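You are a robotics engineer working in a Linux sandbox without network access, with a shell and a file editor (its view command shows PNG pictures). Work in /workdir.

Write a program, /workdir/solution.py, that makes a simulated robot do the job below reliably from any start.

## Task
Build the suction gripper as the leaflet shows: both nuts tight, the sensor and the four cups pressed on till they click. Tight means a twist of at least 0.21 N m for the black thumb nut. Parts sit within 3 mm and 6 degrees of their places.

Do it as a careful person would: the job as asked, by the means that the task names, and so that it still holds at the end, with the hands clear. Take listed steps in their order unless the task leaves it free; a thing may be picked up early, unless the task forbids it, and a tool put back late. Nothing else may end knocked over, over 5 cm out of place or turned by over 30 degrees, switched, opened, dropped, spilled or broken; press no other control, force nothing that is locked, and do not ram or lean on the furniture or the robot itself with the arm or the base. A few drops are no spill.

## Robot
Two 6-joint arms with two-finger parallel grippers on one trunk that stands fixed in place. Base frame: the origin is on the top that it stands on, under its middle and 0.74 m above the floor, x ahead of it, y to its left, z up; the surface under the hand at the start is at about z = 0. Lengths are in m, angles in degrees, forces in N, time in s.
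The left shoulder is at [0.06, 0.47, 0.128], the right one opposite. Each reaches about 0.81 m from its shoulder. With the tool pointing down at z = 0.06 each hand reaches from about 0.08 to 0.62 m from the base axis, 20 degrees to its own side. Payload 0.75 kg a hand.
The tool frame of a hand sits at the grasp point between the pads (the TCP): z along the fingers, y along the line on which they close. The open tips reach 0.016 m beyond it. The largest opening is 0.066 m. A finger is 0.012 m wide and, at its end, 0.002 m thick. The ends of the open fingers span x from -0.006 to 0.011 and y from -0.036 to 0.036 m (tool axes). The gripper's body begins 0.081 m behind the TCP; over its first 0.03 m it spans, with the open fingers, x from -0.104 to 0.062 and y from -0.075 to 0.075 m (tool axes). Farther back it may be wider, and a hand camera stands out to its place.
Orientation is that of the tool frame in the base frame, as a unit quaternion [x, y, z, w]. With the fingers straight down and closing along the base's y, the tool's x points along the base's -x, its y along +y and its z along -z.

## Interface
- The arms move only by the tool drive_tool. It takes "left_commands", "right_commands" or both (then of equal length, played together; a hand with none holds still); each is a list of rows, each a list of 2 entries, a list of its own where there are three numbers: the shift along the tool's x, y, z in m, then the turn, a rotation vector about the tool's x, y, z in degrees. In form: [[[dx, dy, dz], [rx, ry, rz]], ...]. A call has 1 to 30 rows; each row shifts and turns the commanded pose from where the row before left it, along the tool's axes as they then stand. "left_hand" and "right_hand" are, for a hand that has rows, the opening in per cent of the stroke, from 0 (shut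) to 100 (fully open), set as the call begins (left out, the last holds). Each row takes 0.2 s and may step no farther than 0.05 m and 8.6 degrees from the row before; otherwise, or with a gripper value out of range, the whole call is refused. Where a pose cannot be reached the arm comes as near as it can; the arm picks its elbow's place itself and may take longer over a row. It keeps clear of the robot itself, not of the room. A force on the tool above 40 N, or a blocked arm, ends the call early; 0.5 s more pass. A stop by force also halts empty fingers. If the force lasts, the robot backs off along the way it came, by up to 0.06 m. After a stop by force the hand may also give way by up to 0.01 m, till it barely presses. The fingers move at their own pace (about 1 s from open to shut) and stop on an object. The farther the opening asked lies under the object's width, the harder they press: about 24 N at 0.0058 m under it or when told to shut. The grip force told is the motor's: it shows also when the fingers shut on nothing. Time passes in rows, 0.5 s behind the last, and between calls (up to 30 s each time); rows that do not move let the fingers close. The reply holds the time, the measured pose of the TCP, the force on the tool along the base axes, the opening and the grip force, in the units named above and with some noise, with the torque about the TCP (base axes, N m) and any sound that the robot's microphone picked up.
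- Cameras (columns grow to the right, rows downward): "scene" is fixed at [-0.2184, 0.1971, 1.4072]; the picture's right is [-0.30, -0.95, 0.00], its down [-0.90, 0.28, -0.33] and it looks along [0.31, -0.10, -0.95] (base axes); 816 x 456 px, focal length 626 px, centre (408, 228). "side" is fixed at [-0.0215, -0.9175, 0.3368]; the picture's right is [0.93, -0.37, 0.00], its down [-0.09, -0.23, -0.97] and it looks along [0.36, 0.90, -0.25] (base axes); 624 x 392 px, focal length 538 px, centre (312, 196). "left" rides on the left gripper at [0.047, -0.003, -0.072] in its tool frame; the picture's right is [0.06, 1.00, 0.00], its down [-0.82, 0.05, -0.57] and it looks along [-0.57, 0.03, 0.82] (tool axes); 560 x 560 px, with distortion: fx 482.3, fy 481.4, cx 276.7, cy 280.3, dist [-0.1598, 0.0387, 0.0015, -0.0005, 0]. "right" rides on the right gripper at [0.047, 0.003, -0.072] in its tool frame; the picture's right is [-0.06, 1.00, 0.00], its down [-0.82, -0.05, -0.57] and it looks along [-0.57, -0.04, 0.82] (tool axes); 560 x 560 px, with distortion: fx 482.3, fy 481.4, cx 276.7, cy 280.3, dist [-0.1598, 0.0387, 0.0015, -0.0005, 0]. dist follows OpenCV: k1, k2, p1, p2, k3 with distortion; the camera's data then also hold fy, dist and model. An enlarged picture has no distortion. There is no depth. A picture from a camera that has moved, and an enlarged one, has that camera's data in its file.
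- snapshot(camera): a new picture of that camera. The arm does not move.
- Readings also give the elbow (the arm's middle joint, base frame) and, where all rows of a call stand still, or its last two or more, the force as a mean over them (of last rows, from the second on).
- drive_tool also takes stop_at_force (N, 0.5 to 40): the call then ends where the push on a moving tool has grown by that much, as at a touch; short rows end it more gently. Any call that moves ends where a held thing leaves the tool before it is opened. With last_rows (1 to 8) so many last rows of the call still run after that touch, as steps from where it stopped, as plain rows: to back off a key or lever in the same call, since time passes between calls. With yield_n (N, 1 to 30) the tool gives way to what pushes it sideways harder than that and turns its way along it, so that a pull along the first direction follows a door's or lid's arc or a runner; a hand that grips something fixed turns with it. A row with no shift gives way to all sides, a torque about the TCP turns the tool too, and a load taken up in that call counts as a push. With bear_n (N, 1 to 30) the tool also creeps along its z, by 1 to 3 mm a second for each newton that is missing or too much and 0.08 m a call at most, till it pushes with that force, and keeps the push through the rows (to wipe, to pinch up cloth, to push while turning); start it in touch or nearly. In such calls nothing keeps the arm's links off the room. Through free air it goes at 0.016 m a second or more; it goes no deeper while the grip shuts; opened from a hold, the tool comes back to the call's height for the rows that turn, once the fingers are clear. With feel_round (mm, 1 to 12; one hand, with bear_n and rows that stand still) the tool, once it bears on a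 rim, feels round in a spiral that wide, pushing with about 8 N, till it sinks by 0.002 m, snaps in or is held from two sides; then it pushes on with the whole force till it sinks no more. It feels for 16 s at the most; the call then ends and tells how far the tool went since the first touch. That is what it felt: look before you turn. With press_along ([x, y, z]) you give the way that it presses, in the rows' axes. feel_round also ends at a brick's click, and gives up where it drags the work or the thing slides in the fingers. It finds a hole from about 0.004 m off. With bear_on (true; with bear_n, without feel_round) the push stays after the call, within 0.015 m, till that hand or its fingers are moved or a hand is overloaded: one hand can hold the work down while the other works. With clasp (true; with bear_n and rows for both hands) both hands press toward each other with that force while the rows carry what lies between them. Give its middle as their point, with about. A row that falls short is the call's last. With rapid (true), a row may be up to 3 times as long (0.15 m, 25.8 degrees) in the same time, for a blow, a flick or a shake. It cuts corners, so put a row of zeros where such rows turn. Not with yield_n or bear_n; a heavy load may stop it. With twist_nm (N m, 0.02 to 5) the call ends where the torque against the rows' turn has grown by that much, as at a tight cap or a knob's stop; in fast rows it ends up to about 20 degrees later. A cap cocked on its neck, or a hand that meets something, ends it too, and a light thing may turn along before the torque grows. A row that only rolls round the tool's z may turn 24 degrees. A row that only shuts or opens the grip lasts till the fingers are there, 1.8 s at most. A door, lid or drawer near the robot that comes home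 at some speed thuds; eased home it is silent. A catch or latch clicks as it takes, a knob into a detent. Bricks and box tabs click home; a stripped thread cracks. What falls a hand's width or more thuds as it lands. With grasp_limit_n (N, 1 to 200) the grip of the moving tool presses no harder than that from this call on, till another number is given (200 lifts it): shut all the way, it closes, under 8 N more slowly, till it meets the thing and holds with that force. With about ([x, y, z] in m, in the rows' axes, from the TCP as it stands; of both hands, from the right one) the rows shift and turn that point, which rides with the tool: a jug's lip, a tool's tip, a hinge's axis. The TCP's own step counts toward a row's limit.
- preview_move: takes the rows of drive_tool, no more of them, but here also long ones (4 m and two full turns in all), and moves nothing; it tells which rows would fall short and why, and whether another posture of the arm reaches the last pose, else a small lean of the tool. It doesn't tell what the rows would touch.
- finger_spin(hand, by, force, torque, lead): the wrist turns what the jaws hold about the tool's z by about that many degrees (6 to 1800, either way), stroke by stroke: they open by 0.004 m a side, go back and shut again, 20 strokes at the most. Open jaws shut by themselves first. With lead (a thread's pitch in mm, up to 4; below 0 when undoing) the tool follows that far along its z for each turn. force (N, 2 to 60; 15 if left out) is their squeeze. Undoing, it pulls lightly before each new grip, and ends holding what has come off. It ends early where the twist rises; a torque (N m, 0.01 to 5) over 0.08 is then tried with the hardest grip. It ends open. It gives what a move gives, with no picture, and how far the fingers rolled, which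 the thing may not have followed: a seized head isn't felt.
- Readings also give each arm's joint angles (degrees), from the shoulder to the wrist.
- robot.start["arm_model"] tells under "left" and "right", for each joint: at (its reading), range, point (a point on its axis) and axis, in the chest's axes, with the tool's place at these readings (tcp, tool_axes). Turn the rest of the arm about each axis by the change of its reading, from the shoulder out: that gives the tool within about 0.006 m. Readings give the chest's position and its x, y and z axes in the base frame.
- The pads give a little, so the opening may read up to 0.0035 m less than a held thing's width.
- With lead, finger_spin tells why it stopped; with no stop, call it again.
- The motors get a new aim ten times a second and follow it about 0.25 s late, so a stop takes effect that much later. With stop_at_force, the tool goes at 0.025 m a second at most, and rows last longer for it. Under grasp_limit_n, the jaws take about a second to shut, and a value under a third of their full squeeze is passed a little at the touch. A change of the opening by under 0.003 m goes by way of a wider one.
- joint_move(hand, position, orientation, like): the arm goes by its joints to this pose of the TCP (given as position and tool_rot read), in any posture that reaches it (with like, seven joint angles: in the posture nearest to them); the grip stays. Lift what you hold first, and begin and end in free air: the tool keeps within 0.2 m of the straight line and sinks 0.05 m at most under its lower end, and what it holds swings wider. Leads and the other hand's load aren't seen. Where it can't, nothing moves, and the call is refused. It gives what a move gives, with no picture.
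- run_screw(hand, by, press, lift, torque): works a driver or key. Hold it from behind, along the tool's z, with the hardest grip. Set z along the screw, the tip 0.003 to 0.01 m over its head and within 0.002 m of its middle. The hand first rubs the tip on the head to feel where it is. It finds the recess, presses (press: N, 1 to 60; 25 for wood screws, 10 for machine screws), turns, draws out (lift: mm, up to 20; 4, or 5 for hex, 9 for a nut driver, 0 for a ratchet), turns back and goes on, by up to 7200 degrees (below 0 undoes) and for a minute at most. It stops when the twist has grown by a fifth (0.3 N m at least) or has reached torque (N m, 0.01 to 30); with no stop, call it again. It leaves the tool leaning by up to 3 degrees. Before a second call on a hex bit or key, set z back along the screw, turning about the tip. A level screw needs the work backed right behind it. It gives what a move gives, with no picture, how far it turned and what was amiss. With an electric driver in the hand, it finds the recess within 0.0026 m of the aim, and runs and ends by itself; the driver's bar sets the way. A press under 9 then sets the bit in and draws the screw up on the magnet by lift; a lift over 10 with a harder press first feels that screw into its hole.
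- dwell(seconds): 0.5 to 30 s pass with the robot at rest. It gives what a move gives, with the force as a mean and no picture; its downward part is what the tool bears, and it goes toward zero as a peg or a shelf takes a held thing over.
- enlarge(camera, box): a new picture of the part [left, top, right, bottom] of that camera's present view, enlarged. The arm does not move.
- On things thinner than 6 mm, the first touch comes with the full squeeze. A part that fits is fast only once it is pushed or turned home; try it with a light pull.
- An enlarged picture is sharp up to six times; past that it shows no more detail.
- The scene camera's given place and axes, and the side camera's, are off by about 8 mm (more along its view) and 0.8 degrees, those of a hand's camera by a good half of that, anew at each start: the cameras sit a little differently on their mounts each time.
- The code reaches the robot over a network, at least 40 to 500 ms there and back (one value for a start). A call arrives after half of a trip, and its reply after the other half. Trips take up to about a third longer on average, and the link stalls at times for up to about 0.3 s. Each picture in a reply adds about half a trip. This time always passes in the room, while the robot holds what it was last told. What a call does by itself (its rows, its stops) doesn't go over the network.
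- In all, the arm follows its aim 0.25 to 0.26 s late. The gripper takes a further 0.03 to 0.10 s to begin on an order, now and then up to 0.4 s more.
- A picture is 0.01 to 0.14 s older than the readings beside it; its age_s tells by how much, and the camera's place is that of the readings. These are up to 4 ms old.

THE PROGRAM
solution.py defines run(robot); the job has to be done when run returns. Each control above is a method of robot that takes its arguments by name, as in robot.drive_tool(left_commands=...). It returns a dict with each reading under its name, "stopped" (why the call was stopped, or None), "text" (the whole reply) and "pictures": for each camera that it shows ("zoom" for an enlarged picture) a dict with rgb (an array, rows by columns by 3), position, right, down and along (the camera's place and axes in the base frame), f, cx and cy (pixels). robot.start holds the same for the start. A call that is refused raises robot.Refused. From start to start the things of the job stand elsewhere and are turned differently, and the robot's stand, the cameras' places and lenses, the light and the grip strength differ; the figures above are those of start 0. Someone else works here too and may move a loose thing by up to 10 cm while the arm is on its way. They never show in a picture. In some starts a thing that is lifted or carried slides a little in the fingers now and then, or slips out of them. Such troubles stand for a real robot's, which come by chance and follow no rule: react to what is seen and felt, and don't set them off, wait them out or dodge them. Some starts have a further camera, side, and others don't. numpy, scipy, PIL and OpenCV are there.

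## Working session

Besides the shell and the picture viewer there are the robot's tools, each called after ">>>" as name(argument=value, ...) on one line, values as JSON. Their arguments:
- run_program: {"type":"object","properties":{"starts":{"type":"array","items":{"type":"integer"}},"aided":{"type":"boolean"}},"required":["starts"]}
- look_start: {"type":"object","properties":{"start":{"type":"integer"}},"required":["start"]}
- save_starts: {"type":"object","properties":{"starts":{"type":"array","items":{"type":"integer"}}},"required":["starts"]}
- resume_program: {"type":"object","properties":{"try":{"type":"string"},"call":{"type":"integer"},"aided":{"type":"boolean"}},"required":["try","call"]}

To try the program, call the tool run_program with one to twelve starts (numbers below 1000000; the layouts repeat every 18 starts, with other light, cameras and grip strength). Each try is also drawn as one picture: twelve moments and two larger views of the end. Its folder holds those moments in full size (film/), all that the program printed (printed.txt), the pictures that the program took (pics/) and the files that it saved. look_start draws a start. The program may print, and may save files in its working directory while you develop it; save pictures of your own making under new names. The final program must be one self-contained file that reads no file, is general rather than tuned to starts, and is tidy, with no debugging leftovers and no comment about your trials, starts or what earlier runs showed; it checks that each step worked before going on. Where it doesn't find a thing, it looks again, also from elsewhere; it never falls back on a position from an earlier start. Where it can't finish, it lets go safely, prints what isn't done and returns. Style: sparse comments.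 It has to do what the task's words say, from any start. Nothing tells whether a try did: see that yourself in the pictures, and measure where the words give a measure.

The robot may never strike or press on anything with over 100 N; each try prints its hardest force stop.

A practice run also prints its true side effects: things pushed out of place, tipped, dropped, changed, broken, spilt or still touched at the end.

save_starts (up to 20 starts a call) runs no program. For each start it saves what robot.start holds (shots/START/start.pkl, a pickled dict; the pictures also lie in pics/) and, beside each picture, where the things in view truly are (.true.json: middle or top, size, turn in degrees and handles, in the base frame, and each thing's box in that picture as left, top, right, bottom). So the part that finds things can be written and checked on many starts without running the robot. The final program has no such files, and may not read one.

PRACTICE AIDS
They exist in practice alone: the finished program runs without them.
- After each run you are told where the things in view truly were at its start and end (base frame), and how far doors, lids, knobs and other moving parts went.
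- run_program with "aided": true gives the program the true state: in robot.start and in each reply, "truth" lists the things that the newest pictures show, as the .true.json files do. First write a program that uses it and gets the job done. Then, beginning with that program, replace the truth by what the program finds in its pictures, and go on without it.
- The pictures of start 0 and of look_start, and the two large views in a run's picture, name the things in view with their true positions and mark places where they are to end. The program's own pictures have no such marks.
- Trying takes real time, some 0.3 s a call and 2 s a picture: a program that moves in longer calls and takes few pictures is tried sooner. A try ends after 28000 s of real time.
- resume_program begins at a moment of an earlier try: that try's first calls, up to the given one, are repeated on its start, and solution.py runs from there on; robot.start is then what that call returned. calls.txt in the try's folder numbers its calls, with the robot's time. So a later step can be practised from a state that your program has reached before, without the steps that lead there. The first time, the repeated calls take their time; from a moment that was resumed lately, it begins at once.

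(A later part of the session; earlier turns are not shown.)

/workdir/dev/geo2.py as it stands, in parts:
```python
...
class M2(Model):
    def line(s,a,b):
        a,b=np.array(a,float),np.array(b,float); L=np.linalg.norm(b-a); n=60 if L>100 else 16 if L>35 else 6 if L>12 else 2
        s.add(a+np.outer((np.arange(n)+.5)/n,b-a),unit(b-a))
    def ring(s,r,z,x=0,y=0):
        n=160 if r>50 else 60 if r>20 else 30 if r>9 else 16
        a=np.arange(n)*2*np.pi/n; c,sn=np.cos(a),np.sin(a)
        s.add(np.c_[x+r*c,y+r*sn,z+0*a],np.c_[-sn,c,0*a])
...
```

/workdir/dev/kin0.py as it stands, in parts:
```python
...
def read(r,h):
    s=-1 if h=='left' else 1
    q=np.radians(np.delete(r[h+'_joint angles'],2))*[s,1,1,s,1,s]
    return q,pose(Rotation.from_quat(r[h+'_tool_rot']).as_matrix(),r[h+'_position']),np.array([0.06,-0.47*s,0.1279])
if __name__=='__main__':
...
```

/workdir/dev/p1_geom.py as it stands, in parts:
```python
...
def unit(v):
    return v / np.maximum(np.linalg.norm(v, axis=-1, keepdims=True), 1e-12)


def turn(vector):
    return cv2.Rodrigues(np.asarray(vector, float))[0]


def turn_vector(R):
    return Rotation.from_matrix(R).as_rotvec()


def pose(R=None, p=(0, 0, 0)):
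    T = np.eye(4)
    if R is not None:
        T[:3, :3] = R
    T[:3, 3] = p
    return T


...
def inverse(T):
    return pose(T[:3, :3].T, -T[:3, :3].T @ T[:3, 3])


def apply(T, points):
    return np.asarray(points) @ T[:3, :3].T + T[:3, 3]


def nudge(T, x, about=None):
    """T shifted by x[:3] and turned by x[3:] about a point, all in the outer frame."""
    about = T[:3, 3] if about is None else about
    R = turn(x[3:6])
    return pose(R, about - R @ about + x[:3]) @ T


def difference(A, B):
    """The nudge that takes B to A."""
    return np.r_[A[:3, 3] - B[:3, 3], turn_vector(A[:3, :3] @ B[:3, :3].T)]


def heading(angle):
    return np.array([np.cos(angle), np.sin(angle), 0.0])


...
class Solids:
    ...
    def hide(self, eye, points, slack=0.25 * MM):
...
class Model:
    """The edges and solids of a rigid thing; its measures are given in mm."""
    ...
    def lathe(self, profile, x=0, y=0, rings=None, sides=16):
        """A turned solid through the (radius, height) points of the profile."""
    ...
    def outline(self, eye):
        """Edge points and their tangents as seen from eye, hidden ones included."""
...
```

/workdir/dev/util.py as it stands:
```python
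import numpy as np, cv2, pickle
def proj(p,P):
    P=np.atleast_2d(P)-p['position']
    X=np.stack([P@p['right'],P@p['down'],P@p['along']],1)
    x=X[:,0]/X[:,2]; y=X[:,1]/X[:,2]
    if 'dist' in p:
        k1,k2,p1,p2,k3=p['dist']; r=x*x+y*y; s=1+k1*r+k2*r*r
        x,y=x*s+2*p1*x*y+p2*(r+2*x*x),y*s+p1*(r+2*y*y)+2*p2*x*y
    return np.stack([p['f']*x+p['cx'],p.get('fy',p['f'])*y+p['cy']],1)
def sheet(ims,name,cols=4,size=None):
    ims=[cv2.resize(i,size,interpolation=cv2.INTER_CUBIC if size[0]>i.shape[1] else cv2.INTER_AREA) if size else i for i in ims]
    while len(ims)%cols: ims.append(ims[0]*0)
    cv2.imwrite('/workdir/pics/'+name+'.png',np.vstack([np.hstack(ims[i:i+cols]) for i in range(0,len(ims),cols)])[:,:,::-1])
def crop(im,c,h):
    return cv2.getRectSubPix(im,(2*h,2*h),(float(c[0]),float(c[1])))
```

>>> run_program(starts=[0,6,12,14,15,16], aided=true)

```text
start 0: the program ran to its end; ended at 91 s after 100 calls; force stops 0; side effects: none; picture: runs/006_start0/film.png
truly, at the start (base frame, m): gripper body middle [0.291, 0.017, 0.044], turned -5.0 degrees; blue cross arm middle [0.229, 0.131, 0.028], turned -89.0 degrees; blue cross arm middle [0.363, 0.213, 0.028], turned -86.0 degrees; stem spring middle [0.43, 0.412, 0.014], turned 62.0 degrees; stem spring middle [0.456, 0.326, 0.014], turned -109.0 degrees; stem spring middle [0.259, 0.279, 0.026], turned 18.0 degrees; stem spring middle [0.184, 0.314, 0.014], turned 28.0 degrees; black thumb nut middle [0.491, 0.257, 0.011], turned 106.0 degrees; black thumb nut middle [0.38, 0.431, 0.011], turned -101.0 degrees; green suction cup middle [0.305, -0.306, 0.031], turned -120.0 degrees; green suction cup middle [0.234, -0.39, 0.019], turned -124.0 degrees; green suction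 cup middle [0.408, -0.435, 0.019], turned -173.0 degrees; green suction cup middle [0.353, -0.231, 0.031], turned -77.0 degrees; sheet sensor middle [0.379, -0.119, 0.034], turned -78.0 degrees; leaflet middle [0.541, -0.052, 0.133], turned -89.0 degrees; spring board middle [0.324, 0.327, 0.012], turned -93.0 degrees
truly, at the end (base frame, m): gripper body middle [0.291, 0.017, 0.044], turned -5.0 degrees; blue cross arm middle [0.229, 0.131, 0.028], turned -89.0 degrees; blue cross arm middle [0.363, 0.213, 0.028], turned -86.0 degrees; stem spring middle [0.43, 0.412, 0.014], turned 62.0 degrees; stem spring middle [0.456, 0.326, 0.014], turned -109.0 degrees; stem spring middle [0.259, 0.279, 0.026], turned 18.0 degrees; stem spring middle [0.184, 0.314, 0.014], turned 28.0 degrees; black thumb nut middle [0.491, 0.257, 0.011], turned 106.0 degrees; black thumb nut middle [0.38, 0.431, 0.011], turned -101.0 degrees; green suction cup middle [0.305, -0.306, 0.031], turned -120.0 degrees; green suction cup middle [0.234, -0.39, 0.019], turned -124.0 degrees; green suction cup middle [0.408, -0.435, 0.019], turned -173.0 degrees; green suction cup middle [0.353, -0.231, 0.031], turned -77.0 degrees; sheet sensor middle [0.379, -0.119, 0.034], turned -78.0 degrees; cup board middle [0.323, -0.295, 0.013], turned -92.0 degrees; spring board middle [0.324, 0.327, 0.012], turned -93.0 degrees

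start 6: the program ran to its end; ended at 73 s after 94 calls; force stops 0; side effects: none; picture: runs/006_start6/film.png
truly, at the start (base frame, m): gripper body middle [0.257, 0.071, 0.044], turned -87.0 degrees; blue cross arm middle [0.317, 0.251, 0.028], turned -86.0 degrees; blue cross arm middle [0.322, 0.317, 0.028], turned -86.0 degrees; stem spring middle [0.434, 0.272, 0.014], turned -102.0 degrees; stem spring middle [0.279, 0.199, 0.014], turned 165.0 degrees; stem spring middle [0.494, 0.398, 0.014], turned -138.0 degrees; stem spring middle [0.394, 0.071, 0.014], turned 100.0 degrees; black thumb nut middle [0.192, 0.323, 0.011], turned 83.0 degrees; black thumb nut middle [0.168, 0.253, 0.011], turned 51.0 degrees; green suction cup middle [0.186, -0.123, 0.019], turned -85.0 degrees; green suction cup middle [0.395, -0.017, 0.019], turned -82.0 degrees; green suction cup middle [0.394, -0.137, 0.031], turned -17.0 degrees; green suction cup middle [0.164, -0.252, 0.019], turned -51.0 degrees; sheet sensor middle [0.264, -0.176, 0.046], turned 113.0 degrees; cup board middle [0.29, -0.192, 0.013], turned -95.0 degrees; leaflet middle [0.564, 0.075, 0.133], turned -90.0 degrees
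truly, at the end (base frame, m): gripper body middle [0.257, 0.071, 0.044], turned -87.0 degrees; blue cross arm middle [0.317, 0.251, 0.028], turned -86.0 degrees; blue cross arm middle [0.322, 0.317, 0.028], turned -86.0 degrees; stem spring middle [0.434, 0.272, 0.014], turned -102.0 degrees; stem spring middle [0.279, 0.199, 0.014], turned 165.0 degrees; stem spring middle [0.494, 0.398, 0.014], turned -138.0 degrees; stem spring middle [0.394, 0.071, 0.014], turned 100.0 degrees; black thumb nut middle [0.192, 0.323, 0.011], turned 83.0 degrees; black thumb nut middle [0.168, 0.253, 0.011], turned 51.0 degrees; green suction cup middle [0.186, -0.123, 0.019], turned -85.0 degrees; green suction cup middle [0.395, -0.017, 0.019], turned -82.0 degrees; green suction cup middle [0.394, -0.137, 0.031], turned -17.0 degrees; green suction cup middle [0.164, -0.252, 0.019], turned -51.0 degrees; sheet sensor middle [0.264, -0.176, 0.046], turned 113.0 degrees; cup board middle [0.29, -0.192, 0.013], turned -95.0 degrees; spring board middle [0.325, 0.41, 0.012], turned -90.0 degrees

start 12: the program ran to its end; ended at 111 s after 104 calls; force stops 0; side effects: none; picture: runs/006_start12/film.png
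truly, at the start (base frame, m): gripper body middle [0.159, -0.052, 0.044], turned -107.0 degrees; blue cross arm middle [0.253, 0.157, 0.028], turned -102.0 degrees; blue cross arm middle [0.318, -0.038, 0.028], turned 159.0 degrees; stem spring middle [0.323, 0.267, 0.026], turned 58.0 degrees; stem spring middle [0.385, 0.285, 0.014], turned -97.0 degrees; stem spring middle [0.153, 0.33, 0.014], turned 155.0 degrees; stem spring middle [0.212, 0.246, 0.014], turned -167.0 degrees; black thumb nut middle [0.409, 0.394, 0.011], turned 29.0 degrees; black thumb nut middle [0.11, 0.178, 0.011], turned -177.0 degrees; green suction cup middle [0.128, -0.235, 0.019], turned 88.0 degrees; green suction cup middle [0.162, -0.322, 0.019], turned 98.0 degrees; green suction cup middle [0.369, -0.253, 0.031], turned -60.0 degrees; green suction cup middle [0.199, -0.394, 0.019], turned 54.0 degrees; sheet sensor middle [0.213, -0.223, 0.046], turned 34.0 degrees; leaflet middle [0.514, -0.025, 0.133], turned -90.0 degrees; cup board middle [0.28, -0.27, 0.013], turned -90.0 degrees
truly, at the end (base frame, m): gripper body middle [0.159, -0.052, 0.044], turned -107.0 degrees; blue cross arm middle [0.253, 0.157, 0.028], turned -102.0 degrees; blue cross arm middle [0.318, -0.038, 0.028], turned 159.0 degrees; stem spring middle [0.323, 0.267, 0.026], turned 58.0 degrees; stem spring middle [0.385, 0.285, 0.014], turned -97.0 degrees; stem spring middle [0.153, 0.33, 0.014], turned 155.0 degrees; stem spring middle [0.212, 0.246, 0.014], turned -167.0 degrees; black thumb nut middle [0.409, 0.394, 0.011], turned 29.0 degrees; black thumb nut middle [0.11, 0.178, 0.011], turned -177.0 degrees; green suction cup middle [0.128, -0.235, 0.019], turned 88.0 degrees; green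 suction cup middle [0.162, -0.322, 0.019], turned 98.0 degrees; green suction cup middle [0.369, -0.253, 0.031], turned -60.0 degrees; green suction cup middle [0.199, -0.394, 0.019], turned 54.0 degrees; sheet sensor middle [0.213, -0.223, 0.046], turned 34.0 degrees; cup board middle [0.28, -0.27, 0.013], turned -90.0 degrees; spring board middle [0.275, 0.31, 0.012], turned -90.0 degrees

start 14: the program ran to its end; ended at 97 s after 104 calls; force stops 0; side effects: none; picture: runs/006_start14/film.png
truly, at the start (base frame, m): gripper body middle [0.273, -0.009, 0.044], turned -84.0 degrees; blue cross arm middle [0.356, 0.137, 0.028], turned -89.0 degrees; blue cross arm middle [0.288, 0.221, 0.028], turned 93.0 degrees; stem spring middle [0.353, 0.399, 0.014], turned -140.0 degrees; stem spring middle [0.205, 0.178, 0.014], turned -174.0 degrees; stem spring middle [0.166, 0.115, 0.014], turned 157.0 degrees; stem spring middle [0.165, 0.338, 0.014], turned -81.0 degrees; black thumb nut middle [0.405, 0.053, 0.011], turned 68.0 degrees; black thumb nut middle [0.251, 0.434, 0.011], turned -117.0 degrees; green suction cup middle [0.299, -0.21, 0.019], turned 17.0 degrees; green suction cup middle [0.397, -0.269, 0.031], turned -128.0 degrees; green suction cup middle [0.163, -0.205, 0.019], turned -9.0 degrees; green suction cup middle [0.393, -0.444, 0.019], turned 134.0 degrees; sheet sensor middle [0.237, -0.173, 0.034], turned 151.0 degrees; spring board middle [0.325, 0.31, 0.012], turned -90.0 degrees; leaflet middle [0.564, -0.025, 0.133], turned -90.0 degrees
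truly, at the end (base frame, m): gripper body middle [0.273, -0.009, 0.044], turned -84.0 degrees; blue cross arm middle [0.356, 0.137, 0.028], turned -89.0 degrees; blue cross arm middle [0.288, 0.221, 0.028], turned 93.0 degrees; stem spring middle [0.353, 0.399, 0.014], turned -140.0 degrees; stem spring middle [0.205, 0.178, 0.014], turned -174.0 degrees; stem spring middle [0.166, 0.115, 0.014], turned 157.0 degrees; stem spring middle [0.165, 0.338, 0.014], turned -81.0 degrees; black thumb nut middle [0.405, 0.053, 0.011], turned 68.0 degrees; black thumb nut middle [0.251, 0.434, 0.011], turned -117.0 degrees; green suction cup middle [0.299, -0.21, 0.019], turned 17.0 degrees; green suction cup middle [0.397, -0.269, 0.031], turned -128.0 degrees; green suction cup middle [0.163, -0.205, 0.019], turned -9.0 degrees; green suction cup middle [0.393, -0.444, 0.019], turned 134.0 degrees; sheet sensor middle [0.237, -0.173, 0.034], turned 151.0 degrees; spring board middle [0.325, 0.31, 0.012], turned -90.0 degrees; cup board middle [0.34, -0.307, 0.013], turned -91.0 degrees

start 15: the program ran to its end; ended at 96 s after 104 calls; force stops 0; side effects: none; picture: runs/006_start15/film.png
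truly, at the start (base frame, m): gripper body middle [0.2, -0.041, 0.044], turned 41.0 degrees; blue cross arm middle [0.236, 0.126, 0.028], turned -100.0 degrees; blue cross arm middle [0.151, 0.258, 0.028], turned -2.0 degrees; stem spring middle [0.356, 0.291, 0.026], turned 58.0 degrees; stem spring middle [0.349, -0.038, 0.014], turned 94.0 degrees; stem spring middle [0.371, 0.23, 0.026], turned 26.0 degrees; stem spring middle [0.282, 0.21, 0.026], turned -134.0 degrees; black thumb nut middle [0.497, 0.271, 0.011], turned 17.0 degrees; black thumb nut middle [0.311, 0.409, 0.011], turned -62.0 degrees; green suction cup middle [0.21, -0.296, 0.031], turned -67.0 degrees; green suction cup middle [0.404, -0.144, 0.019], turned -76.0 degrees; green suction cup middle [0.366, -0.283, 0.031], turned 105.0 degrees; green suction cup middle [0.312, -0.398, 0.019], turned 161.0 degrees; sheet sensor middle [0.412, -0.089, 0.034], turned -170.0 degrees; cup board middle [0.267, -0.256, 0.013], turned -91.0 degrees; leaflet middle [0.547, -0.014, 0.133], turned -88.0 degrees
truly, at the end (base frame, m): gripper body middle [0.2, -0.041, 0.044], turned 41.0 degrees; blue cross arm middle [0.236, 0.126, 0.028], turned -100.0 degrees; blue cross arm middle [0.151, 0.258, 0.028], turned -2.0 degrees; stem spring middle [0.356, 0.291, 0.026], turned 58.0 degrees; stem spring middle [0.349, -0.038, 0.014], turned 94.0 degrees; stem spring middle [0.371, 0.23, 0.026], turned 26.0 degrees; stem spring middle [0.282, 0.21, 0.026], turned -134.0 degrees; black thumb nut middle [0.497, 0.271, 0.011], turned 17.0 degrees; black thumb nut middle [0.311, 0.409, 0.011], turned -62.0 degrees; green suction cup middle [0.21, -0.296, 0.031], turned -67.0 degrees; green suction cup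 middle [0.404, -0.144, 0.019], turned -76.0 degrees; green suction cup middle [0.366, -0.283, 0.031], turned 105.0 degrees; green suction cup middle [0.312, -0.398, 0.019], turned 161.0 degrees; sheet sensor middle [0.412, -0.089, 0.034], turned -170.0 degrees; spring board middle [0.307, 0.265, 0.012], turned -76.0 degrees; cup board middle [0.267, -0.256, 0.013], turned -91.0 degrees

start 16: the program ran to its end; ended at 83 s after 100 calls; force stops 0; side effects: none; picture: runs/006_start16/film.png
truly, at the start (base frame, m): gripper body middle [0.238, -0.038, 0.044], turned -82.0 degrees; blue cross arm middle [0.272, 0.145, 0.028], turned 81.0 degrees; blue cross arm middle [0.32, 0.205, 0.028], turned -91.0 degrees; stem spring middle [0.429, 0.287, 0.014], turned -76.0 degrees; stem spring middle [0.222, 0.296, 0.014], turned -132.0 degrees; stem spring middle [0.264, 0.237, 0.007], turned 177.0 degrees; stem spring middle [0.374, 0.086, 0.014], turned -40.0 degrees; black thumb nut middle [0.344, 0.412, 0.011], turned 117.0 degrees; black thumb nut middle [0.488, 0.311, 0.011], turned -13.0 degrees; green suction cup middle [0.392, 0.014, 0.019], turned -132.0 degrees; green suction cup middle [0.193, -0.331, 0.019], turned -108.0 degrees; green suction cup middle [0.276, -0.403, 0.019], turned -153.0 degrees; green suction cup middle [0.412, -0.314, 0.031], turned 76.0 degrees; sheet sensor middle [0.436, -0.097, 0.034], turned -91.0 degrees; spring board middle [0.325, 0.31, 0.012], turned -90.0 degrees; leaflet middle [0.564, -0.025, 0.133], turned -90.0 degrees
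truly, at the end (base frame, m): gripper body middle [0.238, -0.038, 0.044], turned -82.0 degrees; blue cross arm middle [0.272, 0.145, 0.028], turned 81.0 degrees; blue cross arm middle [0.32, 0.205, 0.028], turned -91.0 degrees; stem spring middle [0.429, 0.287, 0.014], turned -76.0 degrees; stem spring middle [0.222, 0.296, 0.014], turned -132.0 degrees; stem spring middle [0.264, 0.237, 0.007], turned 177.0 degrees; stem spring middle [0.374, 0.086, 0.014], turned -40.0 degrees; black thumb nut middle [0.344, 0.412, 0.011], turned 117.0 degrees; black thumb nut middle [0.488, 0.311, 0.011], turned -13.0 degrees; green suction cup middle [0.392, 0.014, 0.019], turned -132.0 degrees; green suction cup middle [0.193, -0.331, 0.019], turned -108.0 degrees; green suction cup middle [0.276, -0.403, 0.019], turned -153.0 degrees; green suction cup middle [0.412, -0.314, 0.031], turned 76.0 degrees; sheet sensor middle [0.436, -0.097, 0.034], turned -91.0 degrees; spring board middle [0.325, 0.31, 0.012], turned -90.0 degrees; cup board middle [0.34, -0.247, 0.013], turned -95.0 degrees
```

```bash
cd /workdir; cat runs/006*/printed.txt
```

```text
(no output)
```

```bash
cd /workdir/dev; cat > p2_models.py <<'E'


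# ---------------------------------------------------------------- the things

def body_model(spacing=2.5):
    m = Model(spacing)
    m.lathe([(70, 0), (70, 16.5)], sides=40)
    m.lathe([(30, 16.5), (30, 39)], rings=[0])
    m.box((-99.8, -24.7, 39), (99.8, 24.7, 59))
    m.lathe([(12, 59), (12, 73)])
    m.ring(6.4, 73)
    for k in range(6):
        m.ring(7.1, 18.2, *54 * heading((30 + 60 * k) * DEG)[:2])
    for side in (-1, 1):
        m.lathe([(3.8, 59), (3.8, 87)], 70 * side, rings=[], sides=8)
        m.ring(3.1, 87, 70 * side)
        for foot, way in ((53.5, -1), (86.5, 1)):
            section = [(foot + way * dx, 59 + dz) for dx, dz in ((0, 0), (0, 4), (2, 6), (8, 6), (8, 0))]
            for x, z in section:
                m.line((side * x, -24.7, z), (side * x, 24.7, z))
            for (x, z) in section[1:3]:
                lo, hi = sorted((side * x, side * section[3][0]))
                m.box((lo, -24.7, 59), (hi, 24.7, z), edges=False)
    return m
E
cat > p3_vision.py <<'E'


# ---------------------------------------------------------------- pictures

class View:
    """One picture, with the means to match model edges in it."""

    def __init__(self, picture):
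        self.rgb = picture["rgb"]
        self.size = np.array(self.rgb.shape[1::-1])
        self.focal = np.array([picture["f"], picture.get("fy", picture["f"])])
        self.centre = np.array([picture["cx"], picture["cy"]]) - 0.5
        self.distortion = np.array(picture.get("dist", np.zeros(5)), float)
        u, _, v = np.linalg.svd(np.c_[picture["right"], picture["down"], picture["along"]])
        self.stated = pose(u @ v, picture["position"])
        self.camera = self.stated
        self.lab = cv2.GaussianBlur(cv2.cvtColor(self.rgb.astype(np.float32) / 255, cv2.COLOR_RGB2Lab), (0, 0), 0.8)
        self.gx = cv2.Sobel(self.lab, cv2.CV_32F, 1, 0, scale=1 / 8)
        self.gy = cv2.Sobel(self.lab, cv2.CV_32F, 0, 1, scale=1 / 8)
        self.free = np.ones(self.rgb.shape[:2], bool)
        self.spectra = {}

    def project(self, points):
        """Pixels of points given in the camera's frame."""
        x, y = (points[:, :2] / np.maximum(points[:, 2:], MM)).T
        k1, k2, p1, p2, _ = self.distortion
        r = np.minimum(x * x + y * y, 1.2)
        k = 1 + k1 * r + k2 * r * r
        return np.c_[x * k + 2 * p1 * x * y + p2 * (r + 2 * x * x),
                     y * k + p1 * (r + 2 * y * y) + 2 * p2 * x * y] * self.focal + self.centre

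    def pixels(self, points):
        return self.project(apply(inverse(self.camera), np.atleast_2d(points)))

    def rays(self, pixels):
        """Directions in the camera's frame, with a depth of one."""
        pixels = np.atleast_2d(pixels)
        rays = np.c_[(pixels - self.centre) / self.focal, np.ones(len(pixels))]
        for _ in range(6 if self.distortion.any() else 0):
            rays[:, :2] += (pixels - self.project(rays)) / self.focal
        return rays

    def on_level(self, pixels, height):
        rays = self.rays(pixels) @ self.camera[:3, :3].T
        return self.camera[:3, 3] + rays * (height - self.camera[2, 3]) / np.minimum(rays[:, 2:], -0.05)

    def shows(self, pixels, margin=3):
        inside = ((pixels > margin) & (pixels < self.size - 1 - margin)).all(1)
        u, v = np.where(inside[:, None], pixels, 0).round().astype(int).T
        return inside & self.free[v, u]

    def visible(self, model, T, blockers=None):
        """Points and tangents of the model's edges that show when it is at T in the camera's frame."""
        eye = inverse(T)[:3, 3]
        points, tangents = model.outline(eye)
        seen = apply(T, points)
        keep = self.shows(self.project(seen)) & (seen[:, 2] > 0.01)
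        keep[keep] = ~model.solids.hide(eye, points[keep])
        if blockers:
            keep[keep] = ~blockers.hide(np.zeros(3), seen[keep])
        return points[keep], tangents[keep]

    def normals(self, T, points, tangents):
        pixels = self.project(apply(T, points))
        along = unit(self.project(apply(T, points + 1e-4 * tangents)) - pixels)
        return pixels, along[:, ::-1] * (1, -1)

    def edges_near(self, pixels, normals, reach):
        """Offsets and strengths of the edges that cross each normal."""
        steps = np.arange(-reach - 1, reach + 1.5)
        u, v = np.moveaxis(pixels[:, None] + normals[:, None] * steps[:, None], 2, 0).astype(np.float32)
        gx, gy = (cv2.remap(g, u, v, cv2.INTER_LINEAR) for g in (self.gx, self.gy))
        nx, ny = normals.T[:, :, None, None].astype(np.float32)
        across = np.sqrt(np.square(gx * nx + gy * ny).sum(2))
        along = np.sqrt(np.square(gx * ny - gy * nx).sum(2))[:, 1:-1]
        before, here, after = across[:, :-2], across[:, 1:-1], across[:, 2:]
        peak = (here >= before) & (here > after) & (here > 0.7) & (along < 0.6 * here)
        offsets = steps[1:-1] + 0.5 * (before - after) / np.minimum(before - 2 * here + after, -1e-6)
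        return np.where(peak, offsets, 0), np.where(peak, here / (here + 2.5), 0)

    def shift_scores(self, pixels, normals, step, reach):
        """How well the edges agree with the picture for every shift, in steps of so many pixels."""
        if step not in self.spectra:
            xx, yy, xy = (self.gx ** 2).sum(2), (self.gy ** 2).sum(2), (self.gx * self.gy).sum(2)
            field = np.dstack([xx - yy, 2 * xy]) * (self.free / (xx + yy + 6))[..., None].astype(np.float32)
            field = cv2.GaussianBlur(field, (0, 0), 0.7 * step)[::step, ::step]
            self.spectra[step] = np.ascontiguousarray(field)
        field = self.spectra[step]
        cells = (pixels / step).round().astype(int)
        lo, r = cells.min(0), int(np.ceil(reach / step))
        template = np.zeros((*(cells.max(0) - lo + 1)[::-1], 2), np.float32)
        nx, ny = normals.T
        np.add.at(template, tuple((cells - lo).T[::-1]), np.c_[nx * nx - ny * ny, 2 * nx * ny])
        move = np.float32([[1, 0, r - lo[0]], [0, 1, r - lo[1]]])
        window = cv2.warpAffine(field, move, tuple(int(n) + 2 * r for n in template.shape[1::-1]),
                                flags=cv2.INTER_NEAREST)
        return cv2.matchTemplate(window, template, cv2.TM_CCORR) / len(pixels)


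class Match:
    """A model fitted to a picture: its pose in the camera's frame and how well the edges bear it out."""

    def __init__(self, T, x, information, support, count):
        self.T, self.x, self.information, self.support, self.count = T, x, information, support, count
        self.score = support - 0.004 * (x @ x)


def slopes(view, T, modes, points):
    """Pixel motion of the points for a unit of each mode, a nudge in the camera's frame."""
    seen = apply(T, points)
    base = view.project(seen)
    return np.stack([view.project(seen + 1e-3 * (m[:3] + np.cross(m[3:], seen - T[:3, 3]))) - base
                     for m in modes.T], 2) * 1e3


def refine(view, edges, T, modes, x, widths):
    """Pulls the edge points onto the picture's edges within ever narrower widths."""
    prior = np.eye(len(x))
    for width in widths:
        now = nudge(T, modes @ x)
        pixels, normals = view.normals(now, *edges)
        J = np.einsum("nik,ni->nk", slopes(view, now, modes, edges[0]), normals)
        offsets, strengths = view.edges_near(pixels, normals, int(2.5 * width + 1.5))
        change = np.zeros(len(x))
        for _ in range(4):
            miss = offsets - (J @ change)[:, None]
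            likely = strengths * np.exp(-0.5 * (miss / width) ** 2)
            share = likely / (likely.sum(1, keepdims=True) + 0.15) / (width ** 2 + 3)
            information = J.T @ (J * share.sum(1, keepdims=True))
            change += np.linalg.solve(information + prior, J.T @ (share * miss).sum(1) - x - change)
        x = x + change
    return Match(nudge(T, modes @ x), x, information, likely.max(1).mean(), len(pixels))


def locate(view, model, T, modes, blockers=None):
    """Finds the model near the pose T; each column of modes is one standard deviation of that pose."""
    edges = view.visible(model, T, blockers)
    count = modes.shape[1]
    if len(edges[0]) < 12:
        return Match(T, np.zeros(count), np.zeros((count, count)), 0.0, 0)
    J = slopes(view, T, modes, edges[0])
    slide = J.mean(0)
    spread = slide @ slide.T + np.eye(2)
    bend = (J - slide).reshape(-1, count) / np.sqrt(len(J))
    to_modes = np.linalg.solve(slide.T @ slide + 4 * bend.T @ bend + np.eye(count), slide.T)
    bends = np.linalg.svd(bend, compute_uv=False)
    step = 2 if bends[0] < 4 else 3
    reach = min(3 * np.sqrt(np.linalg.eigvalsh(spread)[1]) + step, 150)
    rng = np.random.default_rng(0)
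    guesses = []
    for trial in range(int(min(np.prod(1 + bends / 2.5), 40))):
        x = rng.normal(size=count) * (trial > 0)
        x -= to_modes @ slide @ x
        scores = view.shift_scores(*view.normals(nudge(T, modes @ x), *edges), step, reach)
        moves = (np.indices(scores.shape)[::-1].reshape(2, -1).T - len(scores) // 2) * step
        scores = scores.ravel() - 0.004 * (moves @ np.linalg.inv(spread) * moves).sum(1)
        for _ in range(2):
            best = scores.argmax()
            guesses.append((scores[best], x + to_modes @ moves[best]))
            scores[np.abs(moves - moves[best]).max(1) < 2.5 * step] = -1
    guesses.sort(key=lambda guess: -guess[0])
    few = tuple(e[::1 + len(e) // 350] for e in edges)
    match = max((refine(view, few, T, modes, x, (3, 2, 1.3)) for _, x in guesses[:5]), key=lambda m: m.score)
    for scale in (5, 3):
        # Leave a wrong local fit along the directions that the picture pins least.
        values, vectors = np.linalg.eigh(match.information + np.eye(count))
        kicks = [side * vectors[:, k] * min(3 * scale / np.sqrt(values[k]), 1.5)
                 for k in range(min(count, 3)) for side in (-1, 1)]
        match = max([match] + [refine(view, few, T, modes, match.x + kick, (2, 1.3)) for kick in kicks],
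                    key=lambda m: m.score)
    edges = view.visible(model, match.T, blockers)
    if len(edges[0]) < 12:
        return Match(T, np.zeros(count), np.zeros((count, count)), 0.0, 0)
    return refine(view, edges, T, modes, match.x, (1.5, 1.0))
E
cat > lib.py <<'E'
import os
os.environ['OMP_NUM_THREADS']='1'; os.environ['OPENBLAS_NUM_THREADS']='1'
import glob,pickle,time,sys,json
for _f in sorted(glob.glob('/workdir/dev/p[0-9]_*.py')): exec(compile(open(_f).read(),_f,'exec'))
cv2.setNumThreads(1)
from util import sheet,crop
np.set_printoptions(suppress=True,linewidth=200,precision=2)
def draw(v,items,scale=1,img=None,col=(255,0,0),blockers=None):
    img=cv2.resize(v.rgb,None,fx=scale,fy=scale,interpolation=cv2.INTER_CUBIC) if img is None else img
    for model,T in items:
        P,t=v.visible(model,T,blockers)
        if len(P):
            for u in (v.project(apply(T,P))+0.5)*scale-0.5: cv2.circle(img,tuple(int(a) for a in (u*16).round()),12 if scale<2 else 16,col,-1,cv2.LINE_AA,4)
    return img
U6=np.repeat([MM,DEG],3)
E
cat > cal1.py <<'E'
from lib import *
from kin0 import read
m=body_model()
for s in map(int,sys.argv[1:]):
    L=pickle.load(open(f'../runs/006_start{s}/log.pkl','rb')); out=[]; t0=time.time()
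    b=[t for t in L[0][3]['truth'] if t['name']=='gripper body'][0]
    TB=pose(turn(Z*b['yaw']*DEG),(*b['centre'][:2],0)); ims=[]
    for i,(n,t,k,r) in enumerate(L):
        if t!='view': continue
        h=k['camera']; v=View(r['pictures'][h])
        poly=np.zeros((560,560),np.uint8)
        cv2.fillPoly(poly,[np.array([(0,175),(110,155),(118,220),(0,500)]),np.array([(559,185),(445,158),(435,240),(559,540)])],1); v.free=poly==0
        T=inverse(v.stated)@TB; c=T[:3,3]
        modes=np.c_[np.vstack([np.eye(3)*0.006,np.zeros((3,3))]),np.vstack([np.cross(np.eye(3),c-[0,0,0.08]).T,np.eye(3)])*2*DEG]
        M=locate(v,m,T,modes)
        out.append(dict(h=h,T=M.T,sup=M.support,stated=v.stated,TB=TB,r={a:b for a,b in r.items() if a not in('pictures','text','truth')},prev=L[i-1][0]))
        if len(out)%4==0: ims.append(draw(v,[(m,M.T)]))
    pickle.dump(out,open(f'cal_{s}.pkl','wb')); print(s,(time.time()-t0)/len(out),np.array([o['sup'] for o in out]))
    sheet(ims,f'cal{s}',4,(400,400))
E
python3 cal1.py 0 6 12 & python3 cal1.py 14 15 16; wait
```

```text
0 0.5321849300747826 [0.46 0.45 0.44 0.5  0.43 0.5  0.39 0.42 0.42 0.47 0.46 0.47 0.46 0.47 0.46 0.48 0.47 0.48 0.47 0.48 0.48 0.48 0.45 0.48 0.5  0.46 0.36 0.39 0.43 0.46 0.46 0.46 0.46 0.46 0.45 0.47 0.44 0.45 0.45
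 0.47 0.46 0.47]
6 0.5007678117507544 [0.5  0.51 0.49 0.49 0.5  0.49 0.38 0.47 0.53 0.5  0.48 0.49 0.5  0.49 0.49 0.5  0.49 0.49 0.5  0.5  0.51 0.5  0.41 0.42 0.4  0.33 0.42 0.41 0.41 0.4  0.41 0.41 0.42 0.39 0.42 0.41 0.41 0.42 0.42]
12 0.4725574417547746 [0.47 0.52 0.52 0.5  0.48 0.52 0.49 0.4  0.47 0.48 0.48 0.48 0.47 0.48 0.47 0.49 0.46 0.48 0.48 0.48 0.49 0.48 0.45 0.48 0.45 0.47 0.45 0.47 0.44 0.4  0.51 0.43 0.42 0.44 0.44 0.44 0.43 0.45 0.42
 0.45 0.45 0.47 0.46 0.48]
14 0.5143038793043657 [0.45 0.47 0.42 0.44 0.46 0.47 0.45 0.34 0.42 0.43 0.43 0.42 0.42 0.41 0.43 0.43 0.43 0.46 0.42 0.45 0.46 0.45 0.41 0.42 0.44 0.41 0.43 0.43 0.38 0.38 0.36 0.42 0.42 0.42 0.4  0.41 0.39 0.42 0.4
 0.41 0.42 0.42 0.42 0.43]
15 0.48583491282029584 [0.5  0.51 0.5  0.48 0.5  0.47 0.43 0.41 0.51 0.48 0.49 0.5  0.5  0.5  0.49 0.48 0.47 0.49 0.49 0.49 0.5  0.48 0.43 0.46 0.44 0.39 0.49 0.46 0.35 0.4  0.43 0.42 0.41 0.41 0.41 0.42 0.43 0.42 0.41
 0.43 0.42 0.43 0.43 0.44]
16 0.49202108950841994 [0.27 0.35 0.44 0.22 0.26 0.36 0.46 0.27 0.32 0.27 0.35 0.48 0.26 0.46 0.23 0.33 0.33 0.34 0.33 0.47 0.48 0.5  0.5  0.5  0.47 0.48 0.47 0.39 0.54 0.46 0.46 0.47 0.47 0.47 0.46 0.47 0.46 0.48 0.48
 0.49 0.48 0.48]
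```

```bash
cd /workdir/dev; cat > cal2.py <<'E'
from lib import *
from kin0 import read,fk
for s in (0,12,16):
    out=pickle.load(open(f'cal_{s}.pkl','rb'))
    for o in out:
        if s!=0 and o['prev']!='joint_move': continue
        if s==0 and o['h']=='right':continue
        q,T,sh=read(o['r'],o['h']); C=o['TB']@inverse(o['T']); d=difference(C,o['stated'])
        A=turn(Z*q[0]).T
        print(s,o['h'][0],o['prev'][0],round(o['sup'],2),np.round(q/DEG).astype(int),np.round(np.r_[A@d[:3],A@d[3:]]/U6,1))
E
python3 cal2.py
```

```text
Traceback (most recent call last):
  File "/workdir/dev/cal2.py", line 8, in <module>
    q,T,sh=read(o['r'],o['h']); C=o['TB']@inverse(o['T']); d=difference(C,o['stated'])
           ~~~~^^^^^^^^^^^^^^^
  File "/workdir/dev/kin0.py", line 16, in read
    q=np.radians(np.delete(r[h+'_joint angles'],2))*[s,1,1,s,1,s]
                           ~^^^^^^^^^^^^^^^^^^^
KeyError: 'left_joint angles'
```

```bash
cd /workdir/dev; python3 - <<'E'
from lib import *
ims=[]
for s in range(18):
    st=pickle.load(open(f'../shots/{s}/start.pkl','rb'))
    o=[]
    for h in('left','right'):
        p=st['pictures'][h]; v=View(p); am=st['arm_model'][h]
        T=pose(np.array(am['tool_axes']).T,st[h+'_position'])
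        M=inverse(T)@v.stated
        o+=[M[:3,3]/MM,M[:3,2],v.size,p['f'],p['cx'],p['cy'],p.get('dist',[0])[0]]
    print(s,*o,list(st['pictures']),st['left_position'],st['right_position'])
E
```

```text
0 [ 48.35  -3.08 -71.06] [-0.57  0.03  0.82] [560 560] 482.3 276.7 280.3 -0.1598 [ 47.04   4.08 -71.29] [-0.57 -0.03  0.82] [560 560] 482.3 276.7 280.3 -0.1598 ['scene', 'right', 'left', 'side'] [0.3079, 0.1758, 0.2642] [0.3473, -0.0707, 0.2332]
1 [ 48.15  -2.99 -71.17] [-0.57  0.03  0.82] [560 560] 482.3 276.7 280.3 -0.1598 [ 47.06   4.02 -71.4 ] [-0.57 -0.04  0.82] [560 560] 482.3 276.7 280.3 -0.1598 ['scene', 'right', 'left', 'side'] [0.3375, 0.1086, 0.2335] [0.3066, -0.1788, 0.3015]
2 [ 47.94  -3.06 -71.4 ] [-0.57  0.04  0.82] [560 560] 482.3 276.7 280.3 -0.1598 [ 45.14   3.77 -68.45] [-0.57 -0.03  0.82] [560 560] 482.3 276.7 280.3 -0.1598 ['scene', 'right', 'left', 'side'] [0.3157, 0.1613, 0.2759] [0.3339, -0.1174, 0.2338]
3 [ 48.15  -2.62 -71.06] [-0.57  0.03  0.82] [560 560] 482.3 276.7 280.3 -0.1598 [ 46.32   3.61 -71.34] [-0.57 -0.03  0.82] [560 560] 482.3 276.7 280.3 -0.1598 ['scene', 'right', 'left', 'side'] [0.2991, 0.1903, 0.2832] [0.3292, -0.1304, 0.2339]
4 [ 47.86  -2.46 -70.8 ] [-0.57  0.04  0.82] [560 560] 482.3 276.7 280.3 -0.1598 [ 46.32   2.88 -71.54] [-0.57 -0.03  0.82] [560 560] 482.3 276.7 280.3 -0.1598 ['scene', 'right', 'left', 'side'] [0.3234, 0.2647, 0.236] [0.3466, -0.0727, 0.2327]
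5 [ 47.18  -2.18 -70.8 ] [-0.57  0.04  0.82] [560 560] 482.3 276.7 280.3 -0.1598 [ 47.23   1.79 -71.54] [-0.57 -0.03  0.82] [560 560] 482.3 276.7 280.3 -0.1598 ['scene', 'right', 'left', 'side'] [0.3424, 0.2408, 0.2339] [0.3343, -0.1168, 0.2318]
6 [ 47.38  -2.2  -70.68] [-0.57  0.04  0.82] [560 560] 482.3 276.7 280.3 -0.1598 [ 46.44   1.94 -71.41] [-0.57 -0.03  0.82] [560 560] 482.3 276.7 280.3 -0.1598 ['scene', 'right', 'left', 'side'] [0.326, 0.1389, 0.2767] [0.3346, -0.1163, 0.2317]
7 [ 47.11  -2.92 -71.2 ] [-0.57  0.03  0.82] [560 560] 482.3 276.7 280.3 -0.1598 [ 48.42   2.78 -71.35] [-0.57 -0.03  0.82] [560 560] 482.3 276.7 280.3 -0.1598 ['scene', 'right', 'left', 'side'] [0.3387, 0.104, 0.2331] [0.2689, -0.1082, 0.2866]
8 [ 48.15  -3.27 -70.62] [-0.57  0.03  0.82] [560 560] 482.3 276.7 280.3 -0.1598 [ 46.59   4.08 -71.57] [-0.57 -0.04  0.82] [560 560] 482.3 276.7 280.3 -0.1598 ['scene', 'right', 'left', 'side'] [0.3098, 0.1728, 0.2346] [0.3275, -0.1345, 0.2337]
9 [ 47.86  -3.41 -70.45] [-0.57  0.03  0.82] [560 560] 482.3 276.7 280.3 -0.1598 [ 47.4    4.1  -71.42] [-0.57 -0.04  0.82] [560 560] 482.3 276.7 280.3 -0.1598 ['scene', 'right', 'left', 'side'] [0.3315, 0.2554, 0.2808] [0.2865, -0.0475, 0.276]
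10 [ 47.8   -3.55 -71.2 ] [-0.57  0.03  0.82] [560 560] 482.3 276.7 280.3 -0.1598 [ 48.1    3.79 -71.45] [-0.57 -0.04  0.82] [560 560] 482.3 276.7 280.3 -0.1598 ['scene', 'right', 'left', 'side'] [0.3107, 0.1706, 0.2344] [0.3961, -0.4697, 0.2288]
11 [ 46.99  -2.3  -70.79] [-0.58  0.04  0.82] [560 560] 482.3 276.7 280.3 -0.1598 [ 47.49   1.27 -71.49] [-0.58 -0.03  0.82] [560 560] 482.3 276.7 280.3 -0.1598 ['scene', 'right', 'left', 'side'] [0.3235, 0.266, 0.2758] [0.2863, -0.0459, 0.2637]
12 [ 47.29  -3.52 -70.66] [-0.57  0.03  0.82] [560 560] 482.3 276.7 280.3 -0.1598 [ 48.84   3.69 -71.25] [-0.57 -0.03  0.82] [560 560] 482.3 276.7 280.3 -0.1598 ['scene', 'right', 'left', 'side'] [0.3418, 0.0942, 0.2331] [0.3603, -0.2836, 0.2622]
13 [ 47.09  -2.75 -70.87] [-0.57  0.03  0.82] [560 560] 482.3 276.7 280.3 -0.1598 [ 48.41   2.05 -71.04] [-0.57 -0.03  0.82] [560 560] 482.3 276.7 280.3 -0.1598 ['scene', 'right', 'left', 'side'] [0.3833, 0.2921, 0.2343] [0.2891, -0.0247, 0.2332]
14 [ 47.82  -3.79 -70.79] [-0.57  0.03  0.82] [560 560] 482.3 276.7 280.3 -0.1598 [ 48.04   4.28 -71.42] [-0.57 -0.04  0.82] [560 560] 482.3 276.7 280.3 -0.1598 ['scene', 'right', 'left', 'side'] [0.3202, 0.1524, 0.2327] [0.2821, -0.0664, 0.2717]
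15 [ 46.65  -2.65 -70.98] [-0.57  0.03  0.82] [560 560] 482.3 276.7 280.3 -0.1598 [ 48.22   1.76 -71.13] [-0.57 -0.04  0.82] [560 560] 482.3 276.7 280.3 -0.1598 ['scene', 'right', 'left', 'side'] [0.3435, 0.0864, 0.2328] [0.3414, -0.2415, 0.2564]
16 [ 48.01  -3.4  -71.19] [-0.57  0.03  0.82] [560 560] 482.3 276.7 280.3 -0.1598 [ 47.77   3.78 -71.34] [-0.57 -0.04  0.82] [560 560] 482.3 276.7 280.3 -0.1598 ['scene', 'right', 'left', 'side'] [0.3246, 0.1426, 0.2325] [0.276, -0.0902, 0.2874]
17 [ 47.2  -2.6 -71. ] [-0.57  0.03  0.82] [560 560] 482.3 276.7 280.3 -0.1598 [ 48.62   2.2  -71.41] [-0.57 -0.04  0.82] [560 560] 482.3 276.7 280.3 -0.1598 ['scene', 'right', 'left', 'side'] [0.325, 0.1424, 0.2794] [0.3342, -0.1178, 0.2692]
```

```bash
cd /workdir/dev; cat > cal2.py <<'E'
from lib import *
from kin0 import read,fk
for s in (0,6,12,14,15,16):
    out=pickle.load(open(f'cal_{s}.pkl','rb')); L=pickle.load(open(f'../runs/006_start{s}/log.pkl','rb'))
    idx=[i for i,l in enumerate(L) if l[1]=='view']
    for o,i in zip(out,idx):
        o['r']={a:b for a,b in L[i-1][3].items() if a not in('pictures','text','truth')}
        if s not in(0,12): continue
        if s!=0 and o['prev']!='joint_move': continue
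        if s==0 and o['h']=='right':continue
        q,T,sh=read(o['r'],o['h']); C=o['TB']@inverse(o['T']); d=difference(C,o['stated'])
        A=turn(Z*q[0]).T; M=inverse(T)@o['stated']
        print(s,o['h'][0],o['prev'][0],round(o['sup'],2),np.round(q/DEG).astype(int),np.round(np.r_[A@d[:3],A@d[3:]]/U6,1),'mount',np.round(M[:3,3]/MM,1),np.round(turn_vector(M[:3,:3])/DEG,1))
    pickle.dump(out,open(f'cal_{s}.pkl','wb'))
E
python3 cal2.py
```

```text
0 l j 0.46 [-63  22  70   0  90   0] [ 5.5  2.2 -7.6  0.6  0.8  0. ] mount [ 47.2  -3.6 -70.6] [-28.1 -26.5  83.7]
0 l j 0.45 [-63  20  67   0  96   0] [ 5.6  2.1 -7.8  0.5  0.8  0.1] mount [ 47.6  -3.4 -71.8] [-28.1 -26.3  83.7]
0 l j 0.44 [-66  24  65   0  93 -43] [ 2.4  5.4 -8.7  0.5  0.6 -0.2] mount [ 48.   -3.7 -71.1] [-28.1 -26.4  83.6]
0 l j 0.5 [-60  24  64   0  93  43] [ 4.7 -3.2 -6.8  1.1  0.5  0.1] mount [ 47.   -3.3 -71.1] [-28.  -26.4  83.6]
0 l j 0.43 [-69  31  50   0 101 -81] [-0.2  5.3 -9.2  0.5  0.6  0.4] mount [ 48.1  -2.9 -71. ] [-28.1 -26.4  83.7]
0 l j 0.5 [-57  31  50   0 100  81] [ 2.  -4.6 -6.5  0.9  0.3  0.2] mount [ 46.6  -2.8 -70.9] [-28.  -26.4  83.8]
0 l j 0.39 [-63   0 105   0  58   1] [ 7.8  0.4 -6.5  0.9  0.6  0.2] mount [ 48.2  -3.4 -71. ] [-28.  -26.5  83.6]
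0 l j 0.42 [-84   9  96  24  68 -73] [ 2.4  9.6 -5.5  0.3  0.6  0.2] mount [ 47.8  -3.4 -71.1] [-28.2 -26.4  83.7]
0 l j 0.42 [-42   9  96 -24  68  73] [ 7.4 -6.7 -4.9  0.7  0.9 -0.5] mount [ 47.5  -3.4 -70.8] [-28.1 -26.4  83.6]
0 l j 0.47 [-63  22  70   0  90   1] [ 5.8  2.1 -7.7  0.6  0.7  0. ] mount [ 47.6  -3.6 -70.8] [-28.2 -26.4  83.6]
0 l d 0.46 [-62  22  70   0  90   1] [ 6.3  2.3 -7.5  0.5  0.8 -0. ] mount [ 47.6  -3.4 -71. ] [-28.  -26.4  83.6]
0 l d 0.47 [-63  22  69   0  90   1] [ 5.9  1.9 -7.7  0.6  0.7  0. ] mount [ 47.7  -3.5 -71. ] [-28.  -26.4  83.7]
0 l d 0.46 [-64  22  69   0  90   0] [ 5.7  2.  -7.8  0.6  0.7 -0. ] mount [ 47.8  -3.7 -71. ] [-28.  -26.2  83.5]
0 l d 0.47 [-63  22  69   0  90   0] [ 6.   2.1 -7.4  0.6  0.7  0. ] mount [ 47.8  -3.3 -70.6] [-28.1 -26.4  83.7]
0 l d 0.46 [-63  22  71   0  89   0] [ 5.1  1.8 -7.9  0.7  0.7 -0. ] mount [ 47.5  -3.7 -70.4] [-28.1 -26.4  83.6]
0 l d 0.48 [-63  24  67   0  91   0] [ 5.5  2.5 -7.9  0.5  0.7  0. ] mount [ 46.6  -3.6 -71. ] [-28.1 -26.4  83.6]
0 l d 0.47 [-63  24  70   0  88   0] [ 5.7  1.8 -7.8  0.6  0.7 -0. ] mount [ 47.9  -3.2 -70. ] [-28.1 -26.4  83.6]
0 l d 0.48 [-63  24  67   0  92   0] [ 5.7  2.1 -8.3  0.6  0.7  0. ] mount [ 47.6  -3.4 -71.6] [-28.  -26.4  83.6]
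0 l d 0.47 [-63  24  67   0  92   2] [ 5.5  2.2 -8.   0.5  0.7  0. ] mount [ 47.3  -3.6 -70.9] [-28.1 -26.4  83.7]
0 l d 0.48 [-63  24  67   0  92  -2] [ 5.4  2.3 -8.1  0.6  0.7  0. ] mount [ 47.5  -3.5 -71. ] [-28.1 -26.4  83.5]
0 l d 0.48 [-62  24  67  -2  92  -1] [ 5.6  2.3 -8.   0.5  0.8 -0. ] mount [ 47.6  -3.8 -71. ] [-28.  -26.4  83.7]
0 l d 0.48 [-64  24  67   2  92  -3] [ 5.4  2.6 -7.7  0.5  0.7  0.1] mount [ 47.7  -3.6 -70.7] [-28.2 -26.4  83.6]
12 l j 0.47 [-79  27  61   0  93   0] [-0.6 -3.4  1.8  3.5 -1.1 -2.3] mount [ 46.3  -3.2 -70.7] [-28.2 -26.5  83.5]
12 l j 0.52 [-79  26  58   0  99   0] [-0.1 -4.1  2.2  3.4 -1.  -2.1] mount [ 47.   -2.7 -71.3] [-28.1 -26.5  83.5]
12 l j 0.52 [-82  30  55   0  97 -43] [-1.8 -9.6 -0.6  3.6 -1.1 -2.1] mount [ 46.6  -3.4 -70.9] [-28.1 -26.5  83.5]
12 l j 0.5 [-76  30  55   0  96  43] [ 6.8 -3.8  4.9  3.9 -0.3 -2. ] mount [ 46.9  -2.7 -70.8] [-28.1 -26.4  83.7]
12 l j 0.48 [-85  38  37   0 106 -80] [  2.7 -15.5  -1.8   3.8  -0.6  -1.4] mount [ 47.4  -3.5 -70.5] [-28.1 -26.5  83.5]
12 l j 0.52 [-74  39  36   0 106  81] [ 8.4 -2.2  5.3  3.2 -0.6 -1.5] mount [ 47.5  -2.1 -70.2] [-28.2 -26.4  83.6]
12 l j 0.49 [-79   4 100   0  59   0] [-0.7 -1.3  1.   3.8 -1.2 -3.4] mount [ 47.3  -3.  -70.2] [-28.4 -26.6  83.5]
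12 l j 0.4 [-99  12  90  24  68 -71] [-2.3 -9.6 -1.5  3.6 -1.2 -4.1] mount [ 47.4  -3.3 -70.9] [-28.1 -26.5  83.5]
12 l j 0.47 [-60  14  89 -24  69  71] [ 5.3  2.8  0.5  3.6 -1.2 -3. ] mount [ 47.2  -2.3 -70.5] [-28.2 -26.5  83.5]
12 l j 0.48 [-79  27  61   0  93   0] [ 0.1 -3.8  1.9  3.5 -0.9 -2.2] mount [ 47.   -4.  -71.1] [-28.5 -26.2  83.6]
12 r j 0.45 [76  6 92  0 84  0] [ 2.   3.7 -4.5 -2.3 -0.2 -4.6] mount [ 45.7   4.4 -70.9] [-27.3 -28.8  89.8]
12 r j 0.48 [77  4 89  0 90  0] [-1.3  4.5 -6.3 -2.5 -1.2 -4.8] mount [ 47.5   4.  -72.1] [-26.8 -28.4  90. ]
12 r j 0.45 [ 73   7  88   0  86 -44] [-2.3  1.1 -3.5 -1.8 -0.7 -4.7] mount [ 47.    2.4 -70.7] [-26.8 -28.3  90.3]
12 r j 0.47 [81  7 88  0 85 44] [ 1.9  4.4 -7.  -2.7 -0.9 -4.7] mount [ 47.9   4.1 -71.1] [-26.9 -28.6  90.1]
12 r j 0.45 [ 70  12  79   0  90 -82] [-0.2 -0.5 -1.2 -1.9 -0.1 -4.7] mount [ 46.3   2.8 -71.2] [-26.8 -28.4  90.1]
12 r j 0.47 [84 12 78  0 90 82] [ 4.   3.1 -7.8 -2.8 -0.6 -4.7] mount [ 48.5   3.6 -71.5] [-26.9 -28.6  90.1]
12 r j 0.44 [ 51  -3 111  25  68 -79] [-4.2 -0.5 -5.6 -1.   1.2 -4.4] mount [ 47.3   3.4 -70.7] [-26.9 -28.4  90.1]
12 r j 0.4 [102  -4 111 -25  67  79] [ 6.3 -0.4 -4.7 -1.1 -2.1 -3.7] mount [ 47.9   4.3 -71.7] [-26.8 -28.6  90.1]
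12 r j 0.51 [ 77  24  63   0 109   0] [ 3.3  5.2 -5.  -3.7 -0.2 -4.7] mount [ 46.5   4.1 -71.7] [-26.6 -28.2  90.2]
12 r j 0.43 [77  8 91  0 83  0] [ 2.   4.1 -4.9 -2.4 -0.4 -4.5] mount [ 47.2   4.  -71.2] [-26.8 -28.5  90.1]
```

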